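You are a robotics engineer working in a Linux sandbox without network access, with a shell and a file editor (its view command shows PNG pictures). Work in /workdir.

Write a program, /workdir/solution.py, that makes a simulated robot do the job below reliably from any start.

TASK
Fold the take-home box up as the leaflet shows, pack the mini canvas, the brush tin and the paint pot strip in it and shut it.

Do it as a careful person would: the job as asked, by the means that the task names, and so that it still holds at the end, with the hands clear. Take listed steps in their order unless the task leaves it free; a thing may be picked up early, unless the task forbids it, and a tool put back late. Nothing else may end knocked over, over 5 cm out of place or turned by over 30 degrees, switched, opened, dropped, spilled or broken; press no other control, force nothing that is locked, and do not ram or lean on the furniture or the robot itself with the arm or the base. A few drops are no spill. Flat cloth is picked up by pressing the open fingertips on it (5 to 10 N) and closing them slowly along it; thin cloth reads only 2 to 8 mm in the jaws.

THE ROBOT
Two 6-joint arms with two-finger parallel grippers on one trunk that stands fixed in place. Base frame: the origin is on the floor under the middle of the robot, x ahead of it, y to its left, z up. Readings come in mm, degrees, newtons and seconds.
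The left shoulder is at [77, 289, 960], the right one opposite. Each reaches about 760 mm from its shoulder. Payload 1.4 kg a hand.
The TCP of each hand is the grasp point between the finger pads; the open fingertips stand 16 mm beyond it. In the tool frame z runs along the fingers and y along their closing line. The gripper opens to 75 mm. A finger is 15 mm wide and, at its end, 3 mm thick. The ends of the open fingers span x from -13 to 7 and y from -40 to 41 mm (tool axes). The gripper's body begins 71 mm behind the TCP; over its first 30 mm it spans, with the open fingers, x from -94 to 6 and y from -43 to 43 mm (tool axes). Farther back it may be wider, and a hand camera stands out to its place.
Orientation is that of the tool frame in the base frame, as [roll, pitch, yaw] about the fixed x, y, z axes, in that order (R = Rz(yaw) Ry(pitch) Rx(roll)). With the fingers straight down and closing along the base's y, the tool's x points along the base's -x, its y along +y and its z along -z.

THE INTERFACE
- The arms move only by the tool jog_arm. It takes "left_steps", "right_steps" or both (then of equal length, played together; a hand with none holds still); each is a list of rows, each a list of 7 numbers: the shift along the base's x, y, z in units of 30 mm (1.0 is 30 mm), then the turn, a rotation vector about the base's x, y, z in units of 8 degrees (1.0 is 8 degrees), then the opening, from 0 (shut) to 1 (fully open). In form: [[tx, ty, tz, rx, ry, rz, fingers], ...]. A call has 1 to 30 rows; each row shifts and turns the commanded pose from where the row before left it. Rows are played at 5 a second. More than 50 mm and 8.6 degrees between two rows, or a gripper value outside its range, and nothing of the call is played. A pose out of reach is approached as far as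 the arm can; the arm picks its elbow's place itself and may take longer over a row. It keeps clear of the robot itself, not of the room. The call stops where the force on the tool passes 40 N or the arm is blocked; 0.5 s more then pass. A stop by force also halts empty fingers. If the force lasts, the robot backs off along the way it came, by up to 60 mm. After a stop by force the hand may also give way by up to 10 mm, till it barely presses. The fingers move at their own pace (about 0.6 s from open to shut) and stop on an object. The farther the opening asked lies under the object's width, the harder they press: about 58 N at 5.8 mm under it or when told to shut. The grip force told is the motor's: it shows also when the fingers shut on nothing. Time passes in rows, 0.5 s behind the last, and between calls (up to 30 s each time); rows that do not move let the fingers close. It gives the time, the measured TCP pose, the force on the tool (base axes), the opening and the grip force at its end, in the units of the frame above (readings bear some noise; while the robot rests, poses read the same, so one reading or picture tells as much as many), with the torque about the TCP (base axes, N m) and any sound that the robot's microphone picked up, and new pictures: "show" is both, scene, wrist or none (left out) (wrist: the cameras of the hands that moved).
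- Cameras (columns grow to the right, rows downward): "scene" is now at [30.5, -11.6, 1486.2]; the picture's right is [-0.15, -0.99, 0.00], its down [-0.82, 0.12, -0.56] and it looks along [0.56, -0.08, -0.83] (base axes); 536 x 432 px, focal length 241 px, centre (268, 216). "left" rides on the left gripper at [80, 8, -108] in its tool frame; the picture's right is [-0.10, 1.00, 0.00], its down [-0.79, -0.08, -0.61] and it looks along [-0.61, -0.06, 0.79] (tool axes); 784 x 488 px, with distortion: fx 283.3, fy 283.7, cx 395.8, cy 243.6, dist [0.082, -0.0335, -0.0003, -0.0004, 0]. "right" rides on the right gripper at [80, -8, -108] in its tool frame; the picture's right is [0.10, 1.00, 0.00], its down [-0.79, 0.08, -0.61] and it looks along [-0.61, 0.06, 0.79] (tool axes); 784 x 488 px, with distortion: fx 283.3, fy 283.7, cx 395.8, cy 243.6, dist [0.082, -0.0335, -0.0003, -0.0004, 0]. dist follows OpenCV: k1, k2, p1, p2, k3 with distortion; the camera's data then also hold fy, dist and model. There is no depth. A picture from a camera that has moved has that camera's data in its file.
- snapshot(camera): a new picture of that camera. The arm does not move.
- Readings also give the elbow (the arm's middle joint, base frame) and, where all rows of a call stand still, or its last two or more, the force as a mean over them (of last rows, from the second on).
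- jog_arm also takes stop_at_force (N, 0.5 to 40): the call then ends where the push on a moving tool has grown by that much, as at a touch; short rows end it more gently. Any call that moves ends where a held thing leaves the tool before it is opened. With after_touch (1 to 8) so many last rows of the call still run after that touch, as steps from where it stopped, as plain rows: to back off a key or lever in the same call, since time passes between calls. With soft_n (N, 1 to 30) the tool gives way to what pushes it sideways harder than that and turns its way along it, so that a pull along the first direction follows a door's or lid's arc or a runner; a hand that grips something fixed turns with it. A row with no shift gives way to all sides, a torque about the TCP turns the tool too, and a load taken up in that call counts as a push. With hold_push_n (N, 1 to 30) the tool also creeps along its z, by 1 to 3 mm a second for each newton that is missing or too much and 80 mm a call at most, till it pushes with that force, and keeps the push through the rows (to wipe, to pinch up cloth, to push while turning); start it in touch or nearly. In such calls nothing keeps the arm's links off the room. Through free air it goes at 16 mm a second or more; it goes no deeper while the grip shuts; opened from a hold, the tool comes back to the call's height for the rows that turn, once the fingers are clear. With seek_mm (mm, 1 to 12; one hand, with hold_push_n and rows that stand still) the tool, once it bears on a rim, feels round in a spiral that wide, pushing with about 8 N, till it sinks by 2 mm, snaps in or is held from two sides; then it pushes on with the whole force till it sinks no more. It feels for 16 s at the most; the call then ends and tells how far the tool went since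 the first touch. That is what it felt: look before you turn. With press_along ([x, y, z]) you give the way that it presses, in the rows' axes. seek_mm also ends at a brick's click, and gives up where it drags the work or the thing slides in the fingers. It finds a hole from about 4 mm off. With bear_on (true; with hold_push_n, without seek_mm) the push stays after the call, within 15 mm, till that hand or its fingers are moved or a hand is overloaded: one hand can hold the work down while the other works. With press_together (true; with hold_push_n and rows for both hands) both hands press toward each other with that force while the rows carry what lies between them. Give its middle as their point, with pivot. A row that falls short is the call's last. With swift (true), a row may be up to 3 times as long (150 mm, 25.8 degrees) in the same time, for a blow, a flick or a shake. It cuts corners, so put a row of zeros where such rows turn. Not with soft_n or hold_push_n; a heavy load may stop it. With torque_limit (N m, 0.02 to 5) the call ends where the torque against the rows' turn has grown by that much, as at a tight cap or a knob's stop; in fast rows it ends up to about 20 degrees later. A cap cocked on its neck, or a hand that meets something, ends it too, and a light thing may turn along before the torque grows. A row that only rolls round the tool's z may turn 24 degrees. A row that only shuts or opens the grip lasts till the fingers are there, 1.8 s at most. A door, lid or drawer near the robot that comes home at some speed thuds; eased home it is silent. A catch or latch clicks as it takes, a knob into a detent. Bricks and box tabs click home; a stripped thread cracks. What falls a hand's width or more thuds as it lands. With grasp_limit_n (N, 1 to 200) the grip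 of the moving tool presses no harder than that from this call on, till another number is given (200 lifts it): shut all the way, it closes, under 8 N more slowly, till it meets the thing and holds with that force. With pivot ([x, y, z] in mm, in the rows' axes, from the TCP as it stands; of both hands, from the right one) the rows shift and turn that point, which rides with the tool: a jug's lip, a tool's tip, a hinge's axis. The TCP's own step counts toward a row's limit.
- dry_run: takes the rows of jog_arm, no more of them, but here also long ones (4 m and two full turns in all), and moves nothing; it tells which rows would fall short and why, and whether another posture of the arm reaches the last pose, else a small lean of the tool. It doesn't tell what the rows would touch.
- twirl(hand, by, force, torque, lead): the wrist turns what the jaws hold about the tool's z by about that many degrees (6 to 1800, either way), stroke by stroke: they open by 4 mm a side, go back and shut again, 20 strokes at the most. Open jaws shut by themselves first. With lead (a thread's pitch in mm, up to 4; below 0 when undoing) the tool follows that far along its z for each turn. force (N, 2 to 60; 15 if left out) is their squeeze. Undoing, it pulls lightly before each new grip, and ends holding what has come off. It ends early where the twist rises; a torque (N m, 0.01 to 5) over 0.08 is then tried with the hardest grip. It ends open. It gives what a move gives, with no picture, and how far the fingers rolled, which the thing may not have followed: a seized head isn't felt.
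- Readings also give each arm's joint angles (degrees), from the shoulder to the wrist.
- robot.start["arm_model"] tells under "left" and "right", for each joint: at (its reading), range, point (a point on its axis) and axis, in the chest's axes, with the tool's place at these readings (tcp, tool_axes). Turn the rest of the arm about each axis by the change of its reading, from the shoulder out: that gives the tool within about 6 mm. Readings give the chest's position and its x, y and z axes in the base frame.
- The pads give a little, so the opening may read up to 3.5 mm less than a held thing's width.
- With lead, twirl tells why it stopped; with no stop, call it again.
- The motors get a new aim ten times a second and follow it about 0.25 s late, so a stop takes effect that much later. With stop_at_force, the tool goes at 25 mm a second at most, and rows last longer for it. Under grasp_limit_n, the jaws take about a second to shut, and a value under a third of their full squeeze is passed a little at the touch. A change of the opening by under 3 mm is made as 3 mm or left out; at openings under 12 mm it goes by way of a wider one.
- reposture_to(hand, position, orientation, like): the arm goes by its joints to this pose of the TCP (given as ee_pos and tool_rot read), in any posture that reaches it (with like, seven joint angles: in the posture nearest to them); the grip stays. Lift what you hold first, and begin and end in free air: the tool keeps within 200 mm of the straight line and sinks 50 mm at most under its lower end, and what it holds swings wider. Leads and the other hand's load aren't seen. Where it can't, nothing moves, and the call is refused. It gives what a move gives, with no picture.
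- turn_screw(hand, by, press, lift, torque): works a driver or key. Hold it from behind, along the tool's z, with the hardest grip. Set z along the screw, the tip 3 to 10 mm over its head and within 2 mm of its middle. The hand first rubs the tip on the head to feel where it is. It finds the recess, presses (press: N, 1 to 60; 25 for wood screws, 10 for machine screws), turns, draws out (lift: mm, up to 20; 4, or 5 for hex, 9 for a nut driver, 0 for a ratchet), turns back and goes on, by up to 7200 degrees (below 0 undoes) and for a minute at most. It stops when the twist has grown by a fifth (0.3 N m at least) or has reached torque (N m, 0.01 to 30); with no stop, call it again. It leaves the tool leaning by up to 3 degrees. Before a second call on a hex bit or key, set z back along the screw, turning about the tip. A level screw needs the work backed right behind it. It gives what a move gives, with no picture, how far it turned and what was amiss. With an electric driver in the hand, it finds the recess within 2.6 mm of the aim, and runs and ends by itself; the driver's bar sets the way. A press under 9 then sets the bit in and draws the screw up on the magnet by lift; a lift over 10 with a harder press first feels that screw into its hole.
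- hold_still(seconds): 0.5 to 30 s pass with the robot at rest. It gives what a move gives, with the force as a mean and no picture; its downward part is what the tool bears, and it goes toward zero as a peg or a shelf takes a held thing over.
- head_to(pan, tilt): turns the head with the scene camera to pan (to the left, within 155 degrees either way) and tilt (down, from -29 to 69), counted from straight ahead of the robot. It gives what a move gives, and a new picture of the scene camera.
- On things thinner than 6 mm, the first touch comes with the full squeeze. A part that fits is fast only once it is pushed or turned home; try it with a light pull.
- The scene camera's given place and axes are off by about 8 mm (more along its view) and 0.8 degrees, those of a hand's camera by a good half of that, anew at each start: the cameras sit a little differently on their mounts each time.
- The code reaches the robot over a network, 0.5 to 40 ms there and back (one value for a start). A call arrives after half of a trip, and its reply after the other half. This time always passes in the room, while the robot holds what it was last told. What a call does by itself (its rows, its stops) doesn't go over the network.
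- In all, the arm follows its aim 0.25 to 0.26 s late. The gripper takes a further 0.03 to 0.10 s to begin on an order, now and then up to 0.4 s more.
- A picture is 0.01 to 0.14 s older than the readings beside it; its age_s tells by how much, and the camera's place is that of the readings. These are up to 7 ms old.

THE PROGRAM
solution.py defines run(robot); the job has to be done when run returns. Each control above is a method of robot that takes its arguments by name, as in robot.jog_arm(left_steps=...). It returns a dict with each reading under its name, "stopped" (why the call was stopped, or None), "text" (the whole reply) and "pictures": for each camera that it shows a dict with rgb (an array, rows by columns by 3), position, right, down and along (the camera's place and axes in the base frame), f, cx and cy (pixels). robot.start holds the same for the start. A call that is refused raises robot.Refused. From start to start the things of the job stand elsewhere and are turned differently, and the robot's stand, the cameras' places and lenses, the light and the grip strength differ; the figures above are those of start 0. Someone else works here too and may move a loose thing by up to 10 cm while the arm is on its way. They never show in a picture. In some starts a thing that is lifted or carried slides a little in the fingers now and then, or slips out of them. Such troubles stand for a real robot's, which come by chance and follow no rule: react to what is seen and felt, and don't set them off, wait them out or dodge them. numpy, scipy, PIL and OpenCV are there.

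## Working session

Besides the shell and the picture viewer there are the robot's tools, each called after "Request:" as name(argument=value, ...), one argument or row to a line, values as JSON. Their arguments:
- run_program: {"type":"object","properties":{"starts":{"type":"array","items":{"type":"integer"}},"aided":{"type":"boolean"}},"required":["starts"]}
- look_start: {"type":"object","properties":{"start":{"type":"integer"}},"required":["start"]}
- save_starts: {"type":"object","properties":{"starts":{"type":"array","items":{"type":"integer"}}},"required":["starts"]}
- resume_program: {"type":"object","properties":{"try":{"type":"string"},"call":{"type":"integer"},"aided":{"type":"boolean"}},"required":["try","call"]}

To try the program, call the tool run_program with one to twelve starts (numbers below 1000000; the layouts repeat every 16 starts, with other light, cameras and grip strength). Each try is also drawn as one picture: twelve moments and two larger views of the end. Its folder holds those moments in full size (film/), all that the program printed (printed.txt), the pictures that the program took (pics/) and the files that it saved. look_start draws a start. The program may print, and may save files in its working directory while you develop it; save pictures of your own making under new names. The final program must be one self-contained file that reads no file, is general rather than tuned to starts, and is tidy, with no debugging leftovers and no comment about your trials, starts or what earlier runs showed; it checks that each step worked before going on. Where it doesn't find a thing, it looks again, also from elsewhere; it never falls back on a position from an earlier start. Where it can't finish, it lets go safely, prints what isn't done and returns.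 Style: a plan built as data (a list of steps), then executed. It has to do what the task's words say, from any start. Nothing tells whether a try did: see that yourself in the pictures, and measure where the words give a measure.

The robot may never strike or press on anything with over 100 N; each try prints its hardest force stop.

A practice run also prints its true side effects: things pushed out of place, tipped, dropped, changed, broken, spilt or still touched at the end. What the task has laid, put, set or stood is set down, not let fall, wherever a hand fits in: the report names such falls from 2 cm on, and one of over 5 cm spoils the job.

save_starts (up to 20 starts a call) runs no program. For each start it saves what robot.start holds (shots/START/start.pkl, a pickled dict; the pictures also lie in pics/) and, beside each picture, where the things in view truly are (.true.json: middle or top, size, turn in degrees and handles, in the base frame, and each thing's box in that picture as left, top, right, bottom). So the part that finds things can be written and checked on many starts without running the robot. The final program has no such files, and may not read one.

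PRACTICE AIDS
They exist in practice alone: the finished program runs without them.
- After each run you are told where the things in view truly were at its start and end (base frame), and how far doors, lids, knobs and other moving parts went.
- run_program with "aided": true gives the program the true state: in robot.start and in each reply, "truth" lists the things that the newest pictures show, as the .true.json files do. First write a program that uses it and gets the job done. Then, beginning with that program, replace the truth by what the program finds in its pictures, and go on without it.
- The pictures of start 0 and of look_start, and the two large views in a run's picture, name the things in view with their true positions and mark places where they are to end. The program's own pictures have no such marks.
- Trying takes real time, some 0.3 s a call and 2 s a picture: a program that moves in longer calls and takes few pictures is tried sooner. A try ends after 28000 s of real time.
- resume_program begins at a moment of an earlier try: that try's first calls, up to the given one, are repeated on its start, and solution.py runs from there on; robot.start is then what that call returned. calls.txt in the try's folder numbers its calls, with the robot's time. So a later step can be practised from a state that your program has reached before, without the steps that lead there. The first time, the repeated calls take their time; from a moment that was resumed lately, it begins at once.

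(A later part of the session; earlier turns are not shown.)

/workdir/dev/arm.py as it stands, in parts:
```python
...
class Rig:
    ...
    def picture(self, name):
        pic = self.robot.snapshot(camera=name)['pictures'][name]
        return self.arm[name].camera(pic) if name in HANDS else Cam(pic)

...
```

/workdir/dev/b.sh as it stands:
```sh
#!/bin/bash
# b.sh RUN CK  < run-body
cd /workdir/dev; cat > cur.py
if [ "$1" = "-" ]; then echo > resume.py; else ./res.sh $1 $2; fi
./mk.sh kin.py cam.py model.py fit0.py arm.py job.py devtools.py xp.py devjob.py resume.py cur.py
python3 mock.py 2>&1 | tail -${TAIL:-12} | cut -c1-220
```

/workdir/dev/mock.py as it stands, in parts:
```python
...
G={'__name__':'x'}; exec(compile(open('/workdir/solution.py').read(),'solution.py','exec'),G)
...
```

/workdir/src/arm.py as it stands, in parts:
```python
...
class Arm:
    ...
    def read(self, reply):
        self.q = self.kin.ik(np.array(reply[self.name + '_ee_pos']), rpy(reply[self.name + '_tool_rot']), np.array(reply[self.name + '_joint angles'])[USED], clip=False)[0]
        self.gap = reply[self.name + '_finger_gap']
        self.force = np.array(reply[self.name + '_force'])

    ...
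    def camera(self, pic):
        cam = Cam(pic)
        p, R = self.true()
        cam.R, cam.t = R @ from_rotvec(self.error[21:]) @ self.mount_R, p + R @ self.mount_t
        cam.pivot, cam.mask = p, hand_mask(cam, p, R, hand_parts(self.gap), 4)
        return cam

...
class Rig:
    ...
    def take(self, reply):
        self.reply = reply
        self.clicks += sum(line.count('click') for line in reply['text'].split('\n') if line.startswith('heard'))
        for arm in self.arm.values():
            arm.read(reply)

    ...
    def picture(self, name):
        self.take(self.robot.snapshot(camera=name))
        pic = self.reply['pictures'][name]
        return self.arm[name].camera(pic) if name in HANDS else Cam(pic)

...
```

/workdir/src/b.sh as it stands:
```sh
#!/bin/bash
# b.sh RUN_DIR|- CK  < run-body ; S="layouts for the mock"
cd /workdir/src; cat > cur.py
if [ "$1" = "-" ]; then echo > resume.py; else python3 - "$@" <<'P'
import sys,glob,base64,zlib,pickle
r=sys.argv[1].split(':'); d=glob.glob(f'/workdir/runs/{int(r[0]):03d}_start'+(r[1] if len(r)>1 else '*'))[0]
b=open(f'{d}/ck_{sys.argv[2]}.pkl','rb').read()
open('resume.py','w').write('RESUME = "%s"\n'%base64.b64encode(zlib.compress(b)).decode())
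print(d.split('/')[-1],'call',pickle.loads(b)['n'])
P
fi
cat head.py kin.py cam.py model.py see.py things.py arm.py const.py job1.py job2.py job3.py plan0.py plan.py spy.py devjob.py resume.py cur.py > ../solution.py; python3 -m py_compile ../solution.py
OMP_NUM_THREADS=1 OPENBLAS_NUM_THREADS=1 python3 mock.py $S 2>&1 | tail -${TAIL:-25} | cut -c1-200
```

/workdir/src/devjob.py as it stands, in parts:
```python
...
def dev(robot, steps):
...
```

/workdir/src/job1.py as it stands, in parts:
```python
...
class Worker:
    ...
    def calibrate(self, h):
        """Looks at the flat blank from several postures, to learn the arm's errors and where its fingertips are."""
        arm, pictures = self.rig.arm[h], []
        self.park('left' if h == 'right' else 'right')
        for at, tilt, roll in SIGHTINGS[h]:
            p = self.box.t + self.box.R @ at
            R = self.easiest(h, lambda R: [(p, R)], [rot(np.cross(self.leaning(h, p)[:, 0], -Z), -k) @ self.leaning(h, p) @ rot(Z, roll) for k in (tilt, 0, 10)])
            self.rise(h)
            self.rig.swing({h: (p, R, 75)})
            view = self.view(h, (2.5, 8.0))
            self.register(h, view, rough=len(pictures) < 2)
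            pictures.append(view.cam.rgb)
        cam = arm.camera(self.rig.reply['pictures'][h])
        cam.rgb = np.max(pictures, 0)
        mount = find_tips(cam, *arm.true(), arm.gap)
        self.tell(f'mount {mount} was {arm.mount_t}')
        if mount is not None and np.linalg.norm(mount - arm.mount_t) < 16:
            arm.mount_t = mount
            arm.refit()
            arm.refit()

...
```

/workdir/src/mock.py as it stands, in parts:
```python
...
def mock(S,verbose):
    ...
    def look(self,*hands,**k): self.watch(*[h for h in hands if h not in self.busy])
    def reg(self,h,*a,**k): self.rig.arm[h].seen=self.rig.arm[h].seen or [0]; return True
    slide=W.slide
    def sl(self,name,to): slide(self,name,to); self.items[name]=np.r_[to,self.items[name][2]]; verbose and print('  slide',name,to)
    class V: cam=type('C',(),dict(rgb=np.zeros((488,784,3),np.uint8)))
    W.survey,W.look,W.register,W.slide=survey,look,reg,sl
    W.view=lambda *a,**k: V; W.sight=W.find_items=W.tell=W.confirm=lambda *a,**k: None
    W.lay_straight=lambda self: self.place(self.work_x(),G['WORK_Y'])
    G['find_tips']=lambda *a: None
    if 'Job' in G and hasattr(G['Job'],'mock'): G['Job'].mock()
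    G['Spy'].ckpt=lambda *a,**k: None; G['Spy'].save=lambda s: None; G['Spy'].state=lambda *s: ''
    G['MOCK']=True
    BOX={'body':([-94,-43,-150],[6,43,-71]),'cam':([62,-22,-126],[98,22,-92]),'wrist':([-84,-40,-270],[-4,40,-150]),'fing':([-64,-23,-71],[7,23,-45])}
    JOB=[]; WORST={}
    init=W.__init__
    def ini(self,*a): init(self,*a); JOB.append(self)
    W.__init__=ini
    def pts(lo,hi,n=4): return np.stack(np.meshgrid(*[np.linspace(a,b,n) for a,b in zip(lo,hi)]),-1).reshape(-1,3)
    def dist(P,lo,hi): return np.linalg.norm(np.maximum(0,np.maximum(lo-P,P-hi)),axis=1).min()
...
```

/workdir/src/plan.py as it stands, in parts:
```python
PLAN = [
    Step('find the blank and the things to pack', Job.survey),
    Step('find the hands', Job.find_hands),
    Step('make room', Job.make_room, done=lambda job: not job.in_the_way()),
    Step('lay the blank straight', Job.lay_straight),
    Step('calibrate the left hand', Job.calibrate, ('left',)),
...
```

```bash
cd /workdir/dev; wc -l *.py; cat job.py
```

```text
   318 arm.py
    85 base0.py
    40 cam.py
     2 cur.py
    43 devjob.py
    63 devtools.py
    16 e1.py
    29 e2.py
    53 e3.py
    26 e4.py
    25 e5.py
    31 e6.py
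    34 e7.py
    99 fit0.py
   461 job.py
    70 kin.py
     9 lg.py
    26 load.py
    60 mock.py
    40 model.py
    34 r1.py
     7 r2.py
    15 r3.py
    14 r4.py
    22 r5.py
     1 resume.py
    24 sheet.py
    16 t1.py
     9 t10.py
    12 t11.py
    12 t12.py
    11 t13.py
    25 t14.py
    13 t15.py
    32 t2.py
    12 t3.py
    13 t4.py
    18 t5.py
    29 t6.py
    31 t7.py
    21 t8.py
    37 t9.py
    60 xp.py
  1998 total
SAFE = 110.0
SHUT_FINGERS = np.array([(x, s * np.interp(d, [0, 20, 61], [2.6, 6, 24]), -d) for d in range(0, 62, 2) for x in (5, -5 - d) for s in (1, -1)])
PRESS, ROLL_TORQUE, PINCH, SQUEEZE, PULL = 20.0, 250.0, 22, 9, 5.0
# panel: (middle of its hinge, way out from the hinge, width)
FLAPS = {
    'sideN': ((86.4, 0), (1, 0), 53.3), 'sideF': ((-86.4, 0), (-1, 0), 53.3),
    'wingN': ((82.5, 215), (1, 0), 43.5), 'wingF': ((-82.5, 215), (-1, 0), 43.5),
    'flap': ((0, 316), (0, 1), 45.0), 'top': ((22, -135), (0, -1), 65.6),
}

def sin(deg):
    return np.sin(np.radians(deg))

def cos(deg):
    return np.cos(np.radians(deg))

def lean(deg, toward):
    """The fingers' direction when they are tilted from straight down so as to point that way."""
    return sin(deg) * unit([*toward, 0]) - cos(deg) * Z

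class Job:
    def __init__(self, rig):
        self.rig = rig
        rig.job = self
        self.R, self.t = np.eye(3), np.zeros(3)
        self.angle = {name: 0.0 for name in PANELS}

    def pose(self, tip, R, opening=None, pushes=(), twist=(0, 0, 0)):
        """A waypoint from the place between the fingertips and the (point, force) pairs to exert, in the box's frame."""
        p = np.array(tip, float) - R @ TIP
        F = sum((np.array(f, float) for _, f in pushes), np.zeros(3))
        M = sum((np.cross(at - p, f) for at, f in pushes), np.array(twist, float))
        return self.t + self.R @ p, self.R @ R, opening, np.r_[self.R @ F, self.R @ M]

    def rise(self, *hands, height=SAFE):
        ways = {}
        for h in hands:
            arm = self.rig.arm[h]
            p, R = arm.true(arm.goal, 0 * arm.goal)
            if p[2] < TABLE + height + 10:
                up = np.r_[p[:2], TABLE + height + 16]
                upright = from_rotvec(rotvec(tool(-Z, R[:, 0]) @ R.T)) @ R
                ways[h] = [(up, R if arm.slack([(up, R)]) > 1 else upright)]
        if ways:
            self.rig.move(ways)

    def park(self, *hands):
        self.rise(*hands)
        self.rig.swing({h: (np.array([280.0, 300 if h == 'left' else -300, 900]), rot(Y, -10) @ DOWN, 75) for h in hands})

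    def approach(self, h, waypoint, opening=75, clear=70, gap=8):
        """Brings a hand to rest just over a waypoint."""
        p, R = waypoint[:2]
        here = self.rig.arm[h].true()
        if np.linalg.norm(here[0] - p) > 60 or np.linalg.norm(rotvec(R @ here[1].T)) > 35:
            clear += max(0, max((part @ R[2]).min() * -1 for part in hand_parts(opening)) - 16)
            self.rise(h, height=clear)
            self.rig.swing({h: (np.r_[p[:2], max(p[2] + gap, TABLE + clear + 16)], R, opening)})
        self.rig.go(h, p + gap * Z, R, opening, settle=1)

    def easiest(self, h, plan, choices):
        """The first of the choices whose waypoints the arm reaches with room to spare."""
        slacks = []
        for choice in choices:
            way = plan(choice)
            slacks.append(self.rig.arm[h].slack([(np.r_[way[0][0][:2], TABLE + 95], way[0][1])] + way[::max(1, len(way) // 4)] + way[-1:]))
            if slacks[-1] > 6:
                break
        if max(slacks) < 6: print('   choice', np.argmax(slacks), round(max(slacks)))
        return choices[int(np.argmax(slacks))]

    def drag(self, h, at, to):
        self.look()
        R = self.R.T @ DOWN
        tip, shift = np.array([*at, CARD]), self.R.T @ [*(to - self.t[:2]), 0]
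        self.approach(h, self.pose(tip, R))
        push = -10 * Z + 4.5 * unit(shift)
        self.rig.move({h: [self.pose(tip, R), self.pose(tip, R, None, [(tip, -10 * Z)])]}, speed=5)
        self.rig.move({h: [self.pose(tip, R, None, [(tip, push)]), self.pose(tip + shift, R, None, [(tip + shift, push)]), self.pose(tip + shift, R)]}, speed=12)
        self.t = self.t + self.R @ shift
        self.tell(h, 'dragged')
        self.rise(h, height=30)

    def roller(self, name, R0):
        """Waypoints for a hand with one fingertip on the card, d inside a crease, tilted about that tip."""
        hinge, out, _ = FLAPS[name]
        hinge, out = np.array([*hinge, 0.0]), np.array([*out, 0.0])
        axis = np.cross(out, Z)
        corner = 5 * abs(R0[2, 0])

        def at(d, tilt, gap, opening, press, twist=0.0, pull=0.0):
            inner = hinge - d * out + (CARD + corner * cos(tilt) + 2.5 * max(sin(tilt), 0)) * Z
            Q = rot(axis, tilt)
            return self.pose(inner + Q @ out * gap / 2, Q @ R0, opening, [(inner, -press * Z - pull * out)], axis * twist)
        return at

    def pinch_plan(self, name, start, aim, tilt, R0):
        """Pinches a flat panel between its crease and its edge and tips it up."""
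        at, w = self.roller(name, R0), FLAPS[name][2]

        def shut(gap, *rest):
            return at((gap - w) / 2 + 1, -3.5, gap, *rest)

        land = [shut(w + 13, w + 13, 0), shut(w + 13, w + 13, 10, -250), shut(w + 4, w + 3, 10, -250), shut(w + 4, None, PRESS, -500)]
        land += [shut(w + 1.5, w - 7, PRESS, -500)] * 5
        turn = [at(1, t, w + 1, w - 7, np.interp(t, [15, 40], [PRESS, 14]), min(420, 40 + 20 * t), 4) for t in np.linspace(3, tilt, int(tilt / 6) + 1)]
        back = [at(1, tilt, w + 1, w + 6, 8), at(3, tilt * 0.7, w + 8, 75, 3), at(8, 10, 75, 75, 0)]
        return land, turn, back, tilt + 3

    def roll_plan(self, name, start, aim, tilt, R0):
        """One fingertip holds the card down inside the crease while the other finger rolls the raised panel over."""
        at, w = self.roller(name, R0), FLAPS[name][2]
        d = min(w - 5, 64 - w * cos(start))
        height = min(w * sin(start), w * sin(66) - d * sin(tilt))

        def rolled(phi):
            turn = np.degrees(np.arcsin((height + d * sin(phi)) / w))
            return phi + turn, min(75, w * cos(turn) + d * cos(phi) + 1.4 * sin(turn))

        first = rolled(0)[1]
        land = [at(d, 0, 75, 75, 0), at(d, 0, 75, 75, PRESS)] + [at(d, 0, first, first - 4, PRESS, 0, PULL / 2)] * 5
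        turn = []
        for phi in np.linspace(4, tilt, 10):
            angle, gap = rolled(phi)
            turn += [at(d, phi, gap, gap - 4, PRESS, np.clip(60 + 15 * (angle - start), 0, ROLL_TORQUE), PULL)]
        if angle - tilt > 45:
            angle = max(angle, min(aim, tilt + 90 + np.degrees(np.arcsin(max(0, d * cos(tilt) - 4) / w))))
            over = angle - tilt - 90
            last = d * cos(tilt) - w * sin(over) + 1.4 if over < 0 else (1.4 + d * sin(angle) + 3.3 * cos(angle)) / cos(over)
            turn += [at(d, tilt, g, g - 3, PRESS, ROLL_TORQUE, PULL * min(1, g / 25)) for g in np.linspace(gap, last, int((gap - last) / 3.2) + 1)[1:]]
            gap = last
        back = [at(d, tilt - (tilt - 10) * s, gap + (75 - gap) * s, gap + (75 - gap) * s, 10 - 7 * s, 200 - 200 * s) for s in np.linspace(0, 1, 8)[1:]]
        return land, turn, back + [at(d, 5, 75, 75, 0)], angle

    def bend(self, name):
        return self.angle[name] + (self.angle['inner'] if name == 'top' else 0)

    def stroke(self, h, name, aim):
        arm, out, start = self.rig.arm[h], [*FLAPS[name][1], 0], self.bend(name)
        plan, leans, tilts = (self.pinch_plan, [0], (56, 50, 44, 40, 35)) if start < 15 else (self.roll_plan, [0, 15, -15, 28, -28], (44, 40, 35, 30, 25))
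        options = []
        for tilt in tilts:
            for lean in leans:
                for side in (1, -1):
                    R0 = rot(out, lean) @ tool(-Z, side * np.cross(out, Z))
                    land, turn, back, angle = plan(name, start, aim, tilt, R0)
                    slack = arm.slack([land[0], turn[-1]])
                    options.append((min(angle, aim) - tilt / 4 - abs(lean) / 3 + min(slack, 8) - 200 * (slack < 2), land, turn, back, angle, lean, side, tilt))
        score, land, turn, back, angle, lean, side, tilt = max(options, key=lambda o: o[0])
        print(f'stroke {name} from {start:.0f} to {angle:.0f} tilt {tilt} lean {lean} side {side} score {score:.0f}')
        self.approach(h, land[0], land[0][2], gap=5)
        self.rig.move({h: land}, speed=6, grasp_limit_n=PINCH if start < 15 else SQUEEZE)
        self.rig.move({h: turn}, speed=20, show='wrist')
        self.tell(h, 'top')
        self.rig.robot.hold_still(seconds=4)
        self.rig.move({h: back}, speed=15, grasp_limit_n=200)
        self.rig.picture(h)
        self.angle[name] = 0.555 * angle

    def place(self, h, x, y, at=(0, 30), within=12):
        self.look()
        if np.linalg.norm(self.t[:2] - [x, y]) > within:
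            self.drag(h, at, np.array([x, y]))

    def crease(self, h, name, rest, x=None):
        for _ in range(6):
            self.look()
            if self.bend(name) > rest - 4:
                return
            if x: self.place(h, x, -160)
            self.stroke(h, name, min(22 + (rest - 5) / 0.61, 166 if name[0] != 's' else 137))

    def point(self, name, flat, **angles):
        """Where a point of the flat blank lies in the box's frame, and the outward normal of its panel."""
        R, t = frames({**self.angle, **angles})[name]
        return R @ flat + t, -R[:, 2]

    def hold(self, h, at, tilt=42, press=18):
        """Presses the flat card down with the shut fingers, leaning away from the other hand."""
        self.look()
        tip, toward = np.array([*at, CARD + 1]), 1 if h == 'left' else -1
        R = self.easiest(h, lambda R: [self.pose(tip, R)], [rot(Y, k) @ tool(lean(tilt, (0, toward)), X) for k in (0, 10, 20, 30)])
        self.approach(h, self.pose(tip, R), 0, clear=80)
        self.rig.move({h: [self.pose(tip, R), self.pose(tip, R, None, [(tip, -press * Z)])]}, speed=5)
        self.tell(h, 'hold')

    def curl(self, h, aim):
        """Grips the inner wall by its faces and turns it up, keeping its crease down on the table."""
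        self.look()

        def at(angle, slant, opening=0, back=0, press=0, torque=0):
            Q, t = frames({'top': angle})['inner']
            return self.pose(Q @ [18, -180, CARD / 2] + t - back * Y, Q @ tool([sin(slant), cos(slant), 0], X), opening, [(np.array([18, -144, 0]), -press * Z)], -torque * X)

        slant = self.easiest(h, lambda k: [at(a, k) for a in (32, 70, aim)], (0, -10, -20))
        def scoop(y, press=0):
            R = rot(X, 58) @ tool([sin(slant), 0, -cos(slant)], X)
            lower = np.array([18, y, 2.5 + 5 * abs(R[2, 0])])
            return self.pose(lower + 18 * rot(X, 58) @ Y, R, 36, [(lower, -press * Z)])

        self.approach(h, scoop(-222), 36, clear=50, gap=4)
        self.rig.move({h: [scoop(-222, 4), scoop(-182, 4)]}, speed=6)
        self.tell(h, 'under')
        self.rig.move({h: [at(32, slant, g) for g in (30, 22, 15, 8, 0, 0, 0, 0)]}, speed=8)
        self.tell(h, 'grip')
        self.rig.move({h: [at(a, slant, press=min(12, a - 30), torque=min(300, 20 * (a - 32))) for a in np.linspace(32, aim, 14)]}, speed=10, settle=1)
        self.tell(h, 'top')
        self.rig.robot.hold_still(seconds=3)
        rest = 0.555 * aim
        self.rig.move({h: [at(a, slant) for a in np.linspace(aim, rest, 6)]}, speed=15)
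        self.angle['top'] = rest
        self.release(h)

    def release(self, h):
        arm = self.rig.arm[h]
        p, R = arm.true(arm.goal, 0 * arm.goal)
        self.rig.move({h: [(p, R)] + [(p, R, 20)] * 3 + [(p - 32 * R[:, 2], R)]})
        self.rise(h, height=60)

    def touch(self, name, flat, R, anchor=0.0, floor=9.0, **angles):
        """Where the shut fingertips are when the fingers just touch a panel's outer face, opposite a point of the flat blank."""
        Q, t = frames({**self.angle, **angles})[name]
        flat = np.array([*flat, 0.0]) + anchor * R[:, 2] @ Q
        local = flat + SHUT_FINGERS @ R.T @ Q
        return np.maximum(Q @ (flat - local[inside(PANELS[name][3], local), 2].max() * Z) + t, [-999, -999, floor])

    def tuck(self, h, name, rest):
        """Grips an ear from above and turns it inward, far enough that it springs back to its place."""
        self.look()
        sx, sy, side = (1 if name[-1] == 'N' else -1), (1 if name[0] == 'b' else -1), 'side' + name[-1]
        start, aim = self.angle[name], 22 + (rest - 8) / 0.61

        def at(angle, grip, opening=0, torque=0):
            facing, tilt, ahead = grip
            Q, t = frames({side: 89, name: max(angle, ahead)})[name]
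            tip = Q @ [sx * 117, sy * (128 + 10 * facing), CARD / 2] + t
            R = Q @ tool([-sx * cos(tilt), sy * sin(tilt), 0], facing * sy * Y)
            return self.pose(tip, R, opening, twist=torque * sx * sy * Z)

        grip = self.easiest(h, lambda g: [at(a, g) for a in np.linspace(start, aim, 5)], [(f, k, ahead) for k in (0, -12) for ahead in (0, 12, 24) for f in (-1, 1)])
        self.approach(h, at(start, grip), 70, clear=72, gap=0)
        self.rig.move({h: [at(start, grip, g) for g in (60, 50, 40, 30, 22, 15, 8, 0, 0, 0, 0)]})
        self.tell(h, f'grip {grip}')
        self.rig.move({h: [at(a, grip, 0, min(170, 8 * (a - start))) for a in np.linspace(start, aim, 20)]}, speed=10, settle=1)
        self.tell(h, 'top')
        self.rig.robot.hold_still(seconds=3)
        self.rig.move({h: [at(a, grip) for a in np.linspace(aim, rest, 6)] + [at(rest, grip, 26)] * 4}, speed=15)
        self.angle[name] = rest
        self.rise(h, height=72)

    def fork(self, lower, tilt, gap, slant=0, pushes=()):
        """A waypoint at the front wall, from the place of the outer fingertip."""
        return self.pose(lower + gap / 2 * rot(X, tilt) @ Y, rot(X, tilt) @ rot(Y, slant) @ tool(-Z, X), gap, pushes)

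    def prop(self, h, helper):
        """The helper lifts the blank by a side wall, so that the shut fingers can go under the end of the front."""
        self.look()

        def at(side, facing, opening, raised=0):
            Q, t = frames({side: 88})[side]
            tip = Q @ [FLAPS[side][1][0] * 116, 10, CARD / 2] + t
            S = rot(X, -raised)
            return self.pose(S @ (tip - 361 * Y) + 361 * Y, S @ tool(-Z, facing * Y), opening)

        grip = self.easiest(helper, lambda g: [at(*g, 0)], [(side, f) for side in ('sideN', 'sideF') for f in (1, -1)])
        self.approach(helper, at(*grip, 50), 50, clear=72, gap=0)
        self.rig.move({helper: [at(*grip, g) for g in (40, 30, 22, 15, 8, 0, 0, 0, 0)]})
        self.rig.move({helper: [at(*grip, 0, 3.5)]}, speed=8, settle=1)
        self.tell(helper, 'lifted')
        R = tool(lean(58, (0, 1)), X)
        self.approach(h, self.pose([18, -225, 14], R), 0, clear=50, gap=2)
        self.rig.move({h: [self.pose([18, -183, 14], R)]}, speed=8, settle=1)
        self.tell(h, 'under')
        self.rig.move({helper: [at(*grip, 0, 2.5)] + [at(*grip, 30, 2.5)] * 4}, speed=8)
        self.rise(helper, height=80)

    def ck(self, name):
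        self.rig.robot.ckpt(name, job={k: v for k, v in vars(self).items() if k != 'rig'})

    def bend_top(self, h, start, aim):
        """Turns the end of the front up while the front wall stays flat."""
        self.look()

        def lift(curl):
            R, top = tool(lean(np.interp(curl, [110, 160], [58, 40]), (0, 1)), X), min(curl, 120)
            return self.pose(self.touch('inner', [18, -186], R, floor=12, front=0, top=top, inner=curl - top), R, 0)

        self.rig.follow(h, [lift(a) for a in np.linspace(start, aim, int((aim - start) / 10) + 1)], 15, tries=2)
        self.rig.picture(h); self.tell(h, 'up')
        self.rig.robot.hold_still(seconds=3)
        self.angle.update(top=0.555 * min(aim, 110), inner=0.4 * max(0, aim - 120))
        self.rig.move({h: [lift(a) for a in np.linspace(aim, self.bend('top') - 12, 6)]}, speed=15)

    def pull_front(self, h):
        """Grips the raised inner wall by its faces and draws the front wall up by it."""
        self.look()
        start = self.bend('top')

        def at(front, turn, opening=0, pull=0):
            Q, t = frames({'front': front, 'top': turn - front - 15, 'inner': 15})['inner']
            hinge, normal = self.point('front', [18, -144.6, 0], front=front)
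            return self.pose(Q @ [18, -176, CARD / 2] + t, Q @ tool([sin(slant), cos(slant), 0], X), opening, [(hinge, -pull * normal)])

        slant = -15
        self.approach(h, at(0, start, 44), 44, clear=66, gap=0)
        self.rig.move({h: [at(0, start, g) for g in (36, 28, 20, 12, 0, 0, 0, 0)]})
        self.tell(h, 'grip')
        self.rig.move({h: [at(f, min(start + f, 94), pull=min(4, f / 3)) for f in np.linspace(0, 50, 10)]}, speed=8, settle=1)
        self.tell(h, 'top')
        self.rig.robot.hold_still(seconds=2)
        self.rig.move({h: [at(f, 94) for f in (40, 30, 20)]}, speed=15)
        self.angle['front'] = 22
        self.release(h)

    def lift_front(self, h):
        """Raises the front wall with the shut fingers."""
        self.look()
        R, rest = tool(lean(58, (0, 1)), X), self.angle['top']

        def lift(front, out):
            return self.pose(np.maximum(self.point('front', [18, -91.6 - out, -4], front=front)[0], [-99, -999, 9]), R, 0)

        self.approach(h, lift(0, 85), 0, clear=90, gap=4)
        self.rig.follow(h, [lift(f, out) for f, out in ((0, 65), (0, 48), (15, 46), (30, 45), (45, 45), (56, 45), (67, 45), (77, 45), (84, 45))], 10, tries=2)
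        self.rig.picture(h); self.tell(h, 'up')

    def roll(self, h):
        """Rolls the wall top and the inner wall over the ears and squeezes."""
        self.look()
        rest = self.bend('top')

        def span(front, curl, opened=1.0, push=0):
            top = np.interp(curl, [83, 130], [60, 80])
            upper = self.point('inner', [18, -188, -1], front=front, top=top, inner=curl - top)[0]
            lower = self.point('front', [18, -np.interp(curl, [100, 135, 180], [136, 120, 112]), -1], front=front)[0]
            tilt, gap = np.clip(np.degrees(np.arctan2(*(upper - lower)[:0:-1])), 0, 58), np.linalg.norm(upper - lower)
            return self.fork(lower, tilt, gap * opened, 0, [(upper, push * unit([0, -0.42, -0.9]))])

        self.rig.move({h: [span(80, rest - 5, s) for s in (0.2, 0.4, 0.6, 0.8, 1)]}, speed=8)
        self.rig.picture(h); self.tell(h, 'open')
        for front, curl, push in ((82, 90, 2), (82, 102, 4), (84, 114, 7), (86, 126, 9), (88, 138, 9), (88, 148, 7), (88, 156, 4)):
            self.rig.move({h: [span(front, curl, 1, push)] * 4}, speed=8)
            self.rig.picture(h); self.tell(h, f'curl {front} {curl}')
        V = tool(-Z, X)
        self.rig.move({h: [self.pose([18, -81, 25], V, 27), self.pose([18, -82, 10], V, 27)]}, speed=6, settle=1)
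        self.rig.picture(h); self.tell(h, 'low')
        for gap in (22, 18, 14, 10, 0, 0, 9, 0):
            self.rig.move({h: [self.pose([18, np.interp(gap, [9, 26], [-88, -82]), 8], V, gap)] * 6})
            self.rig.picture(h); self.tell(h, f'gap {gap}')
        self.rig.move({h: [self.pose([18, -88, 10], V, 30)] * 5})
        self.rig.picture(h); self.tell(h, 'open')
        self.angle.update(front=90, top=90, inner=90)

    def seat(self, h):
        """Presses the wall top down, so that the tabs go home."""
        self.look()
        tip = np.array([0, -88, 57.0])
        R = self.easiest(h, lambda R: [self.pose(tip, R)], [tool(-Z, s * Y) for s in (1, -1)])
        self.approach(h, self.pose(tip, R), 50, clear=80, gap=10)
        for F in (0, 8, 16, 24, 30):
            self.rig.move({h: [self.pose(tip, R, 50, [(tip, -F * Z)])] * 5}, speed=5)
            self.rig.picture(h); self.tell(h, f'F{F}')
        self.rig.robot.hold_still(seconds=3)
        self.rig.move({h: [self.pose(tip, R), self.pose(tip + 30 * Z, R)]})
        self.rig.picture(h); self.tell(h, 'off')

    def raise_lid(self, h, aim=88):
        """Grips the flap and lifts the lid by it, which creases the back wall."""
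        self.look()
        flap = self.angle['flap']

        def at(back, opening=0, pull=0.0):
            Q, t = frames({'back': back, 'flap': flap})['flap']
            tip = Q @ [0, 342, CARD / 2] + t
            return self.pose(tip, rot(X, -0.08 * back) @ Q @ tool([-sin(25), -cos(25), 0], X), opening, [(tip, pull * Q[:, 1])])

        self.approach(h, at(0, 40), 40, clear=66, gap=0)
        self.rig.move({h: [at(0, g) for g in (30, 22, 15, 8, 0, 0, 0, 0)]})
        self.tell(h, 'grip')
        self.rig.move({h: [at(a, 0, min(2, a / 10)) for a in np.linspace(0, aim, 14)]}, speed=12, settle=1)
        self.rig.picture('scene'); self.tell(h, 'up')
        self.rig.robot.hold_still(seconds=3)
        self.rig.move({h: [at(a) for a in np.linspace(aim, 44, 8)] + [at(44, 30)] * 4}, speed=15)
        self.angle['back'] = 44
        self.rise(h, height=self.point('flap', [0, 361, 0])[0][2] + 20)

    def lid_pose(self, back, lid, push=0.0, brace=0.0, away=0.0):
        """One finger against the lid's outer face; the other comes to lie behind the back wall as the lid shuts."""
        total = back + lid
        Q, t = frames({'back': back, 'lid': lid})['lid']
        if total < 90:
            front = Q @ [0, 316, -2.5 - away] + t - 45 * Z
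        else:
            front = Q @ [0, 144.4 + np.interp(total, [90, 115, 140, 158, 180], [126, 120, 70, 66, 72]), -2.5 - away] + t
        tilt = np.interp(total, [90, 140, 158, 180], [22, 38, 32.6, 12])
        rear = front + 75 * np.array([0, cos(tilt), -sin(tilt)])
        R = rot(X, -tilt) @ rot(Y, np.interp(total, [60, 130], [25, 0])) @ tool(-Z, X)
        return self.pose((front + rear) / 2, R, 75, [(front, push * Q[:, 2]), (rear, -brace * Y)])

    def swing_lid(self, h, most):
        """Pushes the back wall upright and the lid over."""
        self.look()
        back, lid = self.angle['back'], self.angle['lid']
        way = [(back + (90 - back) * s, lid + (max(lid, 15) - lid) * s) for s in np.linspace(0, 1, 7)] + [(90, a) for a in np.linspace(max(lid, 15), most, 7)[1:]]
        behind = max(0, self.point('flap', [0, 361, 0])[0][1] - self.point('flap', [0, 316, 0])[0][1]) + 18
        p, R = self.lid_pose(back, lid)[:2]
        self.approach(h, (p + self.R @ Y * behind, R), 75, clear=self.point('flap', [0, 361, 0])[0][2] + 10, gap=0)
        for i, (b, l) in enumerate(way):
            self.rig.move({h: [self.lid_pose(b, l, np.interp(b + l, [back + lid, 115], [0, 2.5]))] * 2}, speed=10)
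            if i % 2 == 0: self.rig.picture('scene'); self.tell(h, f'T{b + l:.0f}')

    def block(self, h):
        """Lays the open fingers over the front wall and holds the box down by it."""
        self.look()
        R, tip = tool(lean(58, (0, 1)), -Y), np.array([0, -80, 54.0])
        self.approach(h, self.pose(tip + 6 * Z, R), 75, clear=80, gap=4)
        self.rig.move({h: [self.pose(tip, R), self.pose(tip, R, None, [(np.array([0, -88, 56]), -12 * Z)])]}, speed=6)
        self.tell(h, 'block')

    def paddle(self, y, slope=45, push=0.0):
        """The edges of the open fingers as an upright face over the front wall."""
        return self.pose([0, y, 66], tool(lean(slope, (0, 1)), -Y), 75, [(np.array([0, y, 75]), push * Y)])

    def shut_lid(self, h, helper):
        self.swing_lid(h, 52)
        self.ck('l')
        self.look()
        self.rig.move({helper: [self.paddle(-84, 58), self.paddle(-125, 45), self.paddle(-122, 36)]}, speed=12, settle=1)
        self.rig.move({h: [self.lid_pose(90, 60, 3), self.lid_pose(90, 68, 3)]}, speed=8, settle=1)
        self.rig.picture('scene'); self.tell(h, 'low'); self.look()
        for y, slope, F in ((-112, 36, 0), (-104, 38, 2.5), (-95, 41, 4), (-85, 44, 4.5), (-75, 45, 5)):
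            self.rig.move({helper: [self.paddle(y, slope, F)] * 3, h: [self.lid_pose(90, 68, 3.5, F)] * 3}, speed=6)
            self.rig.picture('scene'); self.tell(helper, f'y{y}')
        for lid, y, F in ((74, -76, 6), (80, -79, 8), (84, -82, 9)):
            self.rig.move({helper: [self.paddle(y, 45, 4)] * 3, h: [self.lid_pose(90, lid, F, 4)] * 3}, speed=6)
            self.rig.picture('scene'); self.tell(h, f'lid{lid}')
        self.rig.move({helper: [self.paddle(-90), self.paddle(-130)], h: [self.lid_pose(90, 86, 8)]}, speed=8)
        for F in (10, 16):
            self.rig.move({h: [self.lid_pose(90, 91, F)] * 4}, speed=8)
            self.rig.picture('scene'); self.tell(h, f'F{F}')
        self.rig.robot.hold_still(seconds=3)
        self.ck('m')
        self.rig.move({h: [self.lid_pose(90, 90), self.lid_pose(90, 90, away=70)]}, speed=8)
        self.rig.picture('scene'); self.tell(h, 'off')
        self.rig.robot.hold_still(seconds=10)
        self.rig.picture('scene'); self.tell(h, 'off')

    def steady(self, h, x=86.4, press=8):
        """Grips a side wall near the front and holds the box down by it."""
        self.look()
        tip, R = np.array([x, -60, 40.0]), tool(lean(44, (0, 1)), -Y)
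        self.approach(h, self.pose(tip, R), 44, clear=72, gap=0)
        self.rig.move({h: [self.pose(tip, R, g) for g in (36, 28, 20, 12, 0, 0, 0, 0)]}, grasp_limit_n=20)
        self.rig.move({h: [self.pose(tip, R, None, [(tip, -press * Z)])]})
        self.tell(h, 'steady')

    def let_go(self, h):
        arm = self.rig.arm[h]
        p, R = arm.true(arm.goal, 0 * arm.goal)
        self.rig.move({h: [(p, R)] + [(p, R, 44)] * 4}, grasp_limit_n=200)
        self.rise(h, height=72)
```

```bash
cd /workdir/src; python3 - <<'E'
s=open('mock.py').read()
s=s.replace("    G['find_tips']=lambda *a: None\n","    G['find_tips']=lambda *a: None\n    G['PLAN'][:]=[s._replace(action=getattr(G['Job'],{'survey':'survey'}.get(s.action.__name__,s.action.__name__))) for s in G['PLAN']]\n")
open('mock.py','w').write(s)
E
S="0 1 2 3 6 10 11 12 14" V=1 TAIL=120 ./b.sh - <<'E'
def run(robot): dev(robot, PLAN+['cal'])
E
```

```text
== find the blank and the things to pack t=0
== find the hands t=0
== make room t=0
  slide paint pot strip [599.  167.5]
  slide brush tin [439.  163.1]
== lay the blank straight t=0
== calibrate the left hand t=0
== calibrate the right hand t=0
mock 0: sim 117s cpu 1.3s
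== find the blank and the things to pack t=0
== find the hands t=0
== make room t=0
  slide paint pot strip [377.  167.5]
  slide brush tin [537.  163.1]
== lay the blank straight t=0
== calibrate the left hand t=0
== calibrate the right hand t=0
mock 1: sim 89s cpu 1.0s
== find the blank and the things to pack t=0
== find the hands t=0
== make room t=0
  slide paint pot strip [617.  167.5]
== lay the blank straight t=0
== calibrate the left hand t=0
== calibrate the right hand t=0
mock 2: sim 99s cpu 1.2s
== find the blank and the things to pack t=0
== find the hands t=0
== make room t=0
  slide paint pot strip [300.  207.5]
== lay the blank straight t=0
== calibrate the left hand t=0
== calibrate the right hand t=0
mock 3: sim 71s cpu 0.8s
== find the blank and the things to pack t=0
== find the hands t=0
== make room t=0
== lay the blank straight t=0
== calibrate the left hand t=0
== calibrate the right hand t=0
mock 6: sim 69s cpu 0.8s
== find the blank and the things to pack t=0
== find the hands t=0
== make room t=0
== lay the blank straight t=0
== calibrate the left hand t=0
== calibrate the right hand t=0
mock 10: sim 58s cpu 0.6s
== find the blank and the things to pack t=0
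== find the hands t=0
== make room t=0
  slide brush tin [355.  163.1]
  slide paint pot strip [525.  217.5]
== lay the blank straight t=0
== calibrate the left hand t=0
== calibrate the right hand t=0
mock 11: sim 104s cpu 1.2s
== find the blank and the things to pack t=0
== find the hands t=0
== make room t=0
  slide paint pot strip [519.  167.5]
== lay the blank straight t=0
== calibrate the left hand t=0
== calibrate the right hand t=0
mock 12: sim 83s cpu 1.0s
== find the blank and the things to pack t=0
== find the hands t=0
== make room t=0
  slide mini canvas [485. 153.]
  slide brush tin [595.  163.1]
  slide paint pot strip [435.  207.5]
== lay the blank straight t=0
== calibrate the left hand t=0
== calibrate the right hand t=0
mock 14: sim 131s cpu 1.5s
```

Request:
run_program(
  starts=[0,12,14],
  aided=true,
)

```text
start 0: the program ran to its end; ended at 3 s after 2 calls; force stops 0; side effects: none; picture: runs/077_start0/film.png
truly, at the start (base frame, mm): take-home box middle [492.0, -295.0, 731.0], turned 171.0 degrees; mini canvas middle [486.0, 188.0, 738.0], turned 136.0 degrees; take-home box inside top [492.0, -296.0, 733.0], turned 171.0 degrees; brush tin middle [636.0, -44.0, 738.0], turned -51.0 degrees; paint pot strip middle [495.0, 9.0, 739.0], turned -96.0 degrees; take-home box right front ear middle [399.0, -161.0, 731.0], turned to -0.0 degrees (shut 90.0, open 0.0); take-home box right side middle [380.0, -277.0, 731.0], turned to -0.0 degrees (shut 90.0, open 0.0); take-home box front wall middle [511.0, -178.0, 731.0], turned to -0.0 degrees (shut 90.0, open 0.0); take-home box right back ear middle [362.0, -393.0, 731.0], turned to 0.0 degrees (shut 90.0, open 0.0); take-home box wall top middle [516.0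, -148.0, 731.0], turned to -0.0 degrees (shut 90.0, open 0.0); take-home box inner wall middle [520.0, -119.0, 731.0], turned to -0.0 degrees (shut 90.0, open 0.0); take-home box back wall middle [473.0, -411.0, 731.0], turned to -0.0 degrees (shut 90.0, open 0.0); take-home box left front ear middle [622.0, -196.0, 731.0], turned to -0.0 degrees (shut 90.0, open 0.0); take-home box right lid wing middle [353.0, -510.0, 731.0], turned to 0.0 degrees (shut 90.0, open 0.0); take-home box left side middle [604.0, -313.0, 731.0], turned to -0.0 degrees (shut 90.0, open 0.0)
truly, at the end (base frame, mm): take-home box middle [492.0, -295.0, 731.0], turned 171.0 degrees; mini canvas middle [486.0, 188.0, 738.0], turned 136.0 degrees; take-home box inside top [492.0, -296.0, 733.0], turned 171.0 degrees; brush tin middle [636.0, -44.0, 738.0], turned -51.0 degrees; paint pot strip middle [495.0, 9.0, 739.0], turned -96.0 degrees; take-home box right lid wing middle [353.0, -510.0, 731.0], turned to 0.0 degrees (shut 90.0, open 0.0); take-home box right back ear middle [362.0, -393.0, 731.0], turned to 0.0 degrees (shut 90.0, open 0.0); take-home box lid middle [456.0, -523.0, 731.0], turned to 0.0 degrees (shut 90.0, open 0.0); take-home box back wall middle [473.0, -411.0, 731.0], turned to -0.0 degrees (shut 90.0, open 0.0); take-home box right side middle [380.0, -277.0, 731.0], turned to -0.0 degrees (shut 90.0, open 0.0); take-home box lid flap middle [438.0, -630.0, 731.0], turned to 0.0 degrees (shut 90.0, open 0.0); take-home box left lid wing middle [556.0, -543.0, 731.0], turned to 0.0 degrees (shut 90.0, open 0.0); take-home box left back ear middle [585.0, -429.0, 731.0], turned to 0.0 degrees (shut 90.0, open 0.0); take-home box right front ear middle [399.0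, -161.0, 731.0], turned to -0.0 degrees (shut 90.0, open 0.0); take-home box left side middle [604.0, -313.0, 731.0], turned to -0.0 degrees (shut 90.0, open 0.0); take-home box front wall middle [511.0, -178.0, 731.0], turned to -0.0 degrees (shut 90.0, open 0.0)
truly, parts that move: take-home box right front ear turns from 90 (shut) to 0 (open) degrees: -0 at the start, -0 to -0 on the way, -0 at the end; take-home box right side turns from 90 (shut) to 0 (open) degrees: -0 at the start, -0 to -0 on the way, -0 at the end; take-home box front wall turns from 90 (shut) to 0 (open) degrees: -0 at the start, -0 to -0 on the way, -0 at the end; take-home box right back ear turns from 90 (shut) to 0 (open) degrees: 0 at the start, 0 to 0 on the way, 0 at the end; take-home box wall top turns from 90 (shut) to 0 (open) degrees: -0 at the start, -0 to -0 on the way, -0 at the end; take-home box inner wall turns from 90 (shut) to 0 (open) degrees: -0 at the start, -0 to -0 on the way, -0 at the end; take-home box back wall turns from 90 (shut) to 0 (open) degrees: -0 at the start, -0 to -0 on the way, -0 at the end; take-home box left front ear turns from 90 (shut) to 0 (open) degrees: -0 at the start, -0 to -0 on the way, -0 at the end
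FAILED find the blank and the things to pack: KeyError('left_ee_pos')

start 12: the program ran to its end; ended at 3 s after 2 calls; force stops 0; side effects: none; picture: runs/077_start12/film.png
truly, at the start (base frame, mm): take-home box middle [424.0, -148.0, 731.0], turned 147.0 degrees; mini canvas middle [427.0, 238.0, 738.0], turned -179.0 degrees; take-home box inside top [423.0, -150.0, 733.0], turned 147.0 degrees; brush tin middle [333.0, 307.0, 738.0], turned -171.0 degrees; paint pot strip middle [515.0, 136.0, 739.0], turned 48.0 degrees; take-home box right side middle [329.0, -86.0, 731.0], turned to 0.0 degrees (shut 90.0, open 0.0); take-home box right back ear middle [265.0, -185.0, 731.0], turned to 0.0 degrees (shut 90.0, open 0.0); take-home box right front ear middle [394.0, 12.0, 731.0], turned to -0.0 degrees (shut 90.0, open 0.0); take-home box back wall middle [359.0, -247.0, 731.0], turned to -0.0 degrees (shut 90.0, open 0.0); take-home box inner wall middle [521.0, 0.0, 731.0], turned to -0.0 degrees (shut 90.0, open 0.0); take-home box right lid wing middle [209.0, -288.0, 731.0], turned to 0.0 degrees (shut 90.0, open 0.0); take-home box wall top middle [505.0, -24.0, 731.0], turned to -0.0 degrees (shut 90.0, open 0.0); take-home box front wall middle [489.0, -49.0, 731.0], turned to -0.0 degrees (shut 90.0, open 0.0); take-home box lid middle [297.0, -342.0, 731.0], turned to -0.0 degrees (shut 90.0, open 0.0); box leaflet middle [720.0, 69.0, 863.0], turned -86.0 degrees; take-home box left side middle [519.0, -210.0, 731.0], turned to -0.0 degrees (shut 90.0, open 0.0)
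truly, at the end (base frame, mm): take-home box middle [424.0, -148.0, 731.0], turned 147.0 degrees; mini canvas middle [427.0, 238.0, 738.0], turned -179.0 degrees; take-home box inside top [423.0, -150.0, 733.0], turned 147.0 degrees; brush tin middle [333.0, 307.0, 738.0], turned -171.0 degrees; paint pot strip middle [515.0, 136.0, 739.0], turned 48.0 degrees; take-home box lid flap middle [238.0, -432.0, 731.0], turned to 0.0 degrees (shut 90.0, open 0.0); take-home box left lid wing middle [381.0, -401.0, 731.0], turned to 0.0 degrees (shut 90.0, open 0.0); take-home box lid middle [297.0, -342.0, 731.0], turned to -0.0 degrees (shut 90.0, open 0.0); take-home box right lid wing middle [209.0, -288.0, 731.0], turned to 0.0 degrees (shut 90.0, open 0.0); take-home box back wall middle [359.0, -247.0, 731.0], turned to -0.0 degrees (shut 90.0, open 0.0); take-home box left back ear middle [454.0, -309.0, 731.0], turned to 0.0 degrees (shut 90.0, open 0.0); take-home box right back ear middle [265.0, -185.0, 731.0], turned to 0.0 degrees (shut 90.0, open 0.0); take-home box left side middle [519.0, -210.0, 731.0], turned to -0.0 degrees (shut 90.0, open 0.0); take-home box right side middle [329.0, -86.0, 731.0], turned to 0.0 degrees (shut 90.0, open 0.0); take-home box right front ear middle [394.0, 12.0, 731.0], turned to -0.0 degrees (shut 90.0, open 0.0)
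truly, parts that move: take-home box right side turns from 90 (shut) to 0 (open) degrees: 0 at the start, 0 to 0 on the way, 0 at the end; take-home box right back ear turns from 90 (shut) to 0 (open) degrees: 0 at the start, 0 to 0 on the way, 0 at the end; take-home box right front ear turns from 90 (shut) to 0 (open) degrees: -0 at the start, -0 to -0 on the way, -0 at the end; take-home box back wall turns from 90 (shut) to 0 (open) degrees: -0 at the start, -0 to -0 on the way, -0 at the end; take-home box inner wall turns from 90 (shut) to 0 (open) degrees: -0 at the start, -0 to -0 on the way, -0 at the end; take-home box right lid wing turns from 90 (shut) to 0 (open) degrees: 0 at the start, 0 to 0 on the way, 0 at the end; take-home box wall top turns from 90 (shut) to 0 (open) degrees: -0 at the start, -0 to -0 on the way, -0 at the end; take-home box front wall turns from 90 (shut) to 0 (open) degrees: -0 at the start, -0 to -0 on the way, -0 at the end
FAILED find the blank and the things to pack: KeyError('left_ee_pos')

start 14: the program ran to its end; ended at 2 s after 2 calls; force stops 0; side effects: none; picture: runs/077_start14/film.png
truly, at the start (base frame, mm): take-home box middle [511.0, -311.0, 731.0], turned 167.0 degrees; mini canvas middle [490.0, 84.0, 738.0], turned 90.0 degrees; take-home box inside top [511.0, -313.0, 733.0], turned 167.0 degrees; brush tin middle [606.0, 17.0, 738.0], turned -131.0 degrees; paint pot strip middle [523.0, -66.0, 739.0], turned 179.0 degrees; take-home box right side middle [401.0, -285.0, 731.0], turned to 0.0 degrees (shut 90.0, open 0.0); take-home box right front ear middle [429.0, -171.0, 731.0], turned to -0.0 degrees (shut 90.0, open 0.0); take-home box right back ear middle [374.0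, -399.0, 731.0], turned to 0.0 degrees (shut 90.0, open 0.0); take-home box front wall middle [539.0, -196.0, 731.0], turned to -0.0 degrees (shut 90.0, open 0.0); take-home box wall top middle [546.0, -167.0, 731.0], turned to -0.0 degrees (shut 90.0, open 0.0); take-home box inner wall middle [553.0, -139.0, 731.0], turned to -0.0 degrees (shut 90.0, open 0.0); take-home box back wall middle [484.0, -426.0, 731.0], turned to -0.0 degrees (shut 90.0, open 0.0); take-home box right lid wing middle [357.0, -516.0, 731.0], turned to 0.0 degrees (shut 90.0, open 0.0); take-home box left side middle [622.0, -338.0, 731.0], turned to 0.0 degrees (shut 90.0, open 0.0); take-home box left front ear middle [649.0, -223.0, 731.0], turned to -0.0 degrees (shut 90.0, open 0.0); take-home box lid middle [458.0, -536.0, 731.0], turned to 0.0 degrees (shut 90.0, open 0.0)
truly, at the end (base frame, mm): take-home box middle [511.0, -311.0, 731.0], turned 167.0 degrees; mini canvas middle [490.0, 84.0, 738.0], turned 90.0 degrees; take-home box inside top [511.0, -313.0, 733.0], turned 167.0 degrees; brush tin middle [606.0, 17.0, 738.0], turned -131.0 degrees; paint pot strip middle [523.0, -66.0, 739.0], turned 179.0 degrees; take-home box right back ear middle [374.0, -399.0, 731.0], turned to 0.0 degrees (shut 90.0, open 0.0); take-home box right lid wing middle [357.0, -516.0, 731.0], turned to 0.0 degrees (shut 90.0, open 0.0); take-home box right side middle [401.0, -285.0, 731.0], turned to 0.0 degrees (shut 90.0, open 0.0); take-home box lid middle [458.0, -536.0, 731.0], turned to 0.0 degrees (shut 90.0, open 0.0); take-home box back wall middle [484.0, -426.0, 731.0], turned to -0.0 degrees (shut 90.0, open 0.0); take-home box lid flap middle [432.0, -642.0, 731.0], turned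 to 0.0 degrees (shut 90.0, open 0.0); take-home box left lid wing middle [557.0, -564.0, 731.0], turned to 0.0 degrees (shut 90.0, open 0.0); take-home box right front ear middle [429.0, -171.0, 731.0], turned to -0.0 degrees (shut 90.0, open 0.0); take-home box left back ear middle [594.0, -452.0, 731.0], turned to 0.0 degrees (shut 90.0, open 0.0); take-home box left side middle [622.0, -338.0, 731.0], turned to 0.0 degrees (shut 90.0, open 0.0); take-home box front wall middle [539.0, -196.0, 731.0], turned to -0.0 degrees (shut 90.0, open 0.0)
truly, parts that move: take-home box right side turns from 90 (shut) to 0 (open) degrees: 0 at the start, 0 to 0 on the way, 0 at the end; take-home box right front ear turns from 90 (shut) to 0 (open) degrees: -0 at the start, -0 to -0 on the way, -0 at the end; take-home box right back ear turns from 90 (shut) to 0 (open) degrees: 0 at the start, 0 to 0 on the way, 0 at the end; take-home box front wall turns from 90 (shut) to 0 (open) degrees: -0 at the start, -0 to -0 on the way, -0 at the end; take-home box wall top turns from 90 (shut) to 0 (open) degrees: -0 at the start, -0 to -0 on the way, -0 at the end; take-home box inner wall turns from 90 (shut) to 0 (open) degrees: -0 at the start, -0 to -0 on the way, -0 at the end; take-home box back wall turns from 90 (shut) to 0 (open) degrees: -0 at the start, -0 to -0 on the way, -0 at the end; take-home box right lid wing turns from 90 (shut) to 0 (open) degrees: 0 at the start, 0 to 0 on the way, 0 at the end
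FAILED find the blank and the things to pack: KeyError('left_ee_pos')
```

```bash
cd /workdir/src; cat ../runs/077_start0/log.txt | tail -12; python3 - <<'E'
import pickle
L=pickle.load(open('/workdir/runs/077_start0/log.pkl','rb'))
print(L[1].keys()); print(L[0].keys())
s=open('arm.py').read()
s=s.replace("""        self.take(self.robot.snapshot(camera=name))
        pic = self.reply['pictures'][name]
""","""        pic = self.robot.snapshot(camera=name)['pictures'][name]
""")
open('arm.py','w').write(s)
s=open('job1.py').read()
s=s.replace("""        cam = arm.camera(self.rig.reply['pictures'][h])
""","""        cam = self.rig.picture(h)
""")
open('job1.py','w').write(s)
E
grep -n "def picture" -A4 arm.py; grep -n "time_s" spy.py
```

```text
    cam = self.rig.picture(name)
  File "solution.py", line 819, in picture
    self.take(self.robot.snapshot(camera=name))
    ~~~~~~~~~^^^^^^^^^^^^^^^^^^^^^^^^^^^^^^^^^^
  File "solution.py", line 697, in take
    arm.read(reply)
    ~~~~~~~~^^^^^^^
  File "solution.py", line 537, in read
    self.q = self.kin.ik(np.array(reply[self.name + '_ee_pos']), rpy(reply[self.name + '_tool_rot']), np.array(reply[self.name + '_joint angles'])[USED], clip=False)[0]
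                                  ~~~~~^^^^^^^^^^^^^^^^^^^^^^^
KeyError: 'left_ee_pos'
FAILED find the blank and the things to pack: KeyError('left_ee_pos')
dict_keys(['stopped', 'taken', 'truth', 'pictures', 'n', 'call', 'kw', 'arms'])
dict_keys(['stopped', 'time_s', 'left_ee_pos', 'left_tool_rot', 'left_force', 'left_mean force', 'left_moment', 'left_finger_gap', 'left_finger_force', 'left_joint angles', 'left_elbow', 'right_ee_pos', 'right_tool_rot', 'right_force', 'right_mean force', 'right_moment', 'right_finger_gap', 'right_finger_force', 'right_joint angles', 'right_elbow', "left joints allow a turn about the tool's z of", "right joints allow a turn about the tool's z of", 'chest position', 'chest axes', 'head pan, tilt', 'truth', 'pictures', 'n', 'call', 'kw', 'arms'])
316:    def picture(self, name):
317-        pic = self.robot.snapshot(camera=name)['pictures'][name]
318-        return self.arm[name].camera(pic) if name in HANDS else Cam(pic)
319-
320-def tool(along, camera_side):
19:            self.time = r.get('time_s', 0)
20:            extra = [l[:60] for l in r['text'].split('\n') if not l.startswith(('time_s', 'left_', 'right_', 'chest', 'head', 'left joints', 'right joints', 'truth', 'taken', 'stop'))]
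```

```bash
cd /workdir/src; sed -i "s/self.time = r.get('time_s', 0)/self.time = r.get('time_s', self.__dict__.get('time', 0))/" spy.py; S="14" ./b.sh - <<'E'
def run(robot): dev(robot, PLAN+['cal'])
E
```

```text
mock 14: sim 131s cpu 1.5s
```

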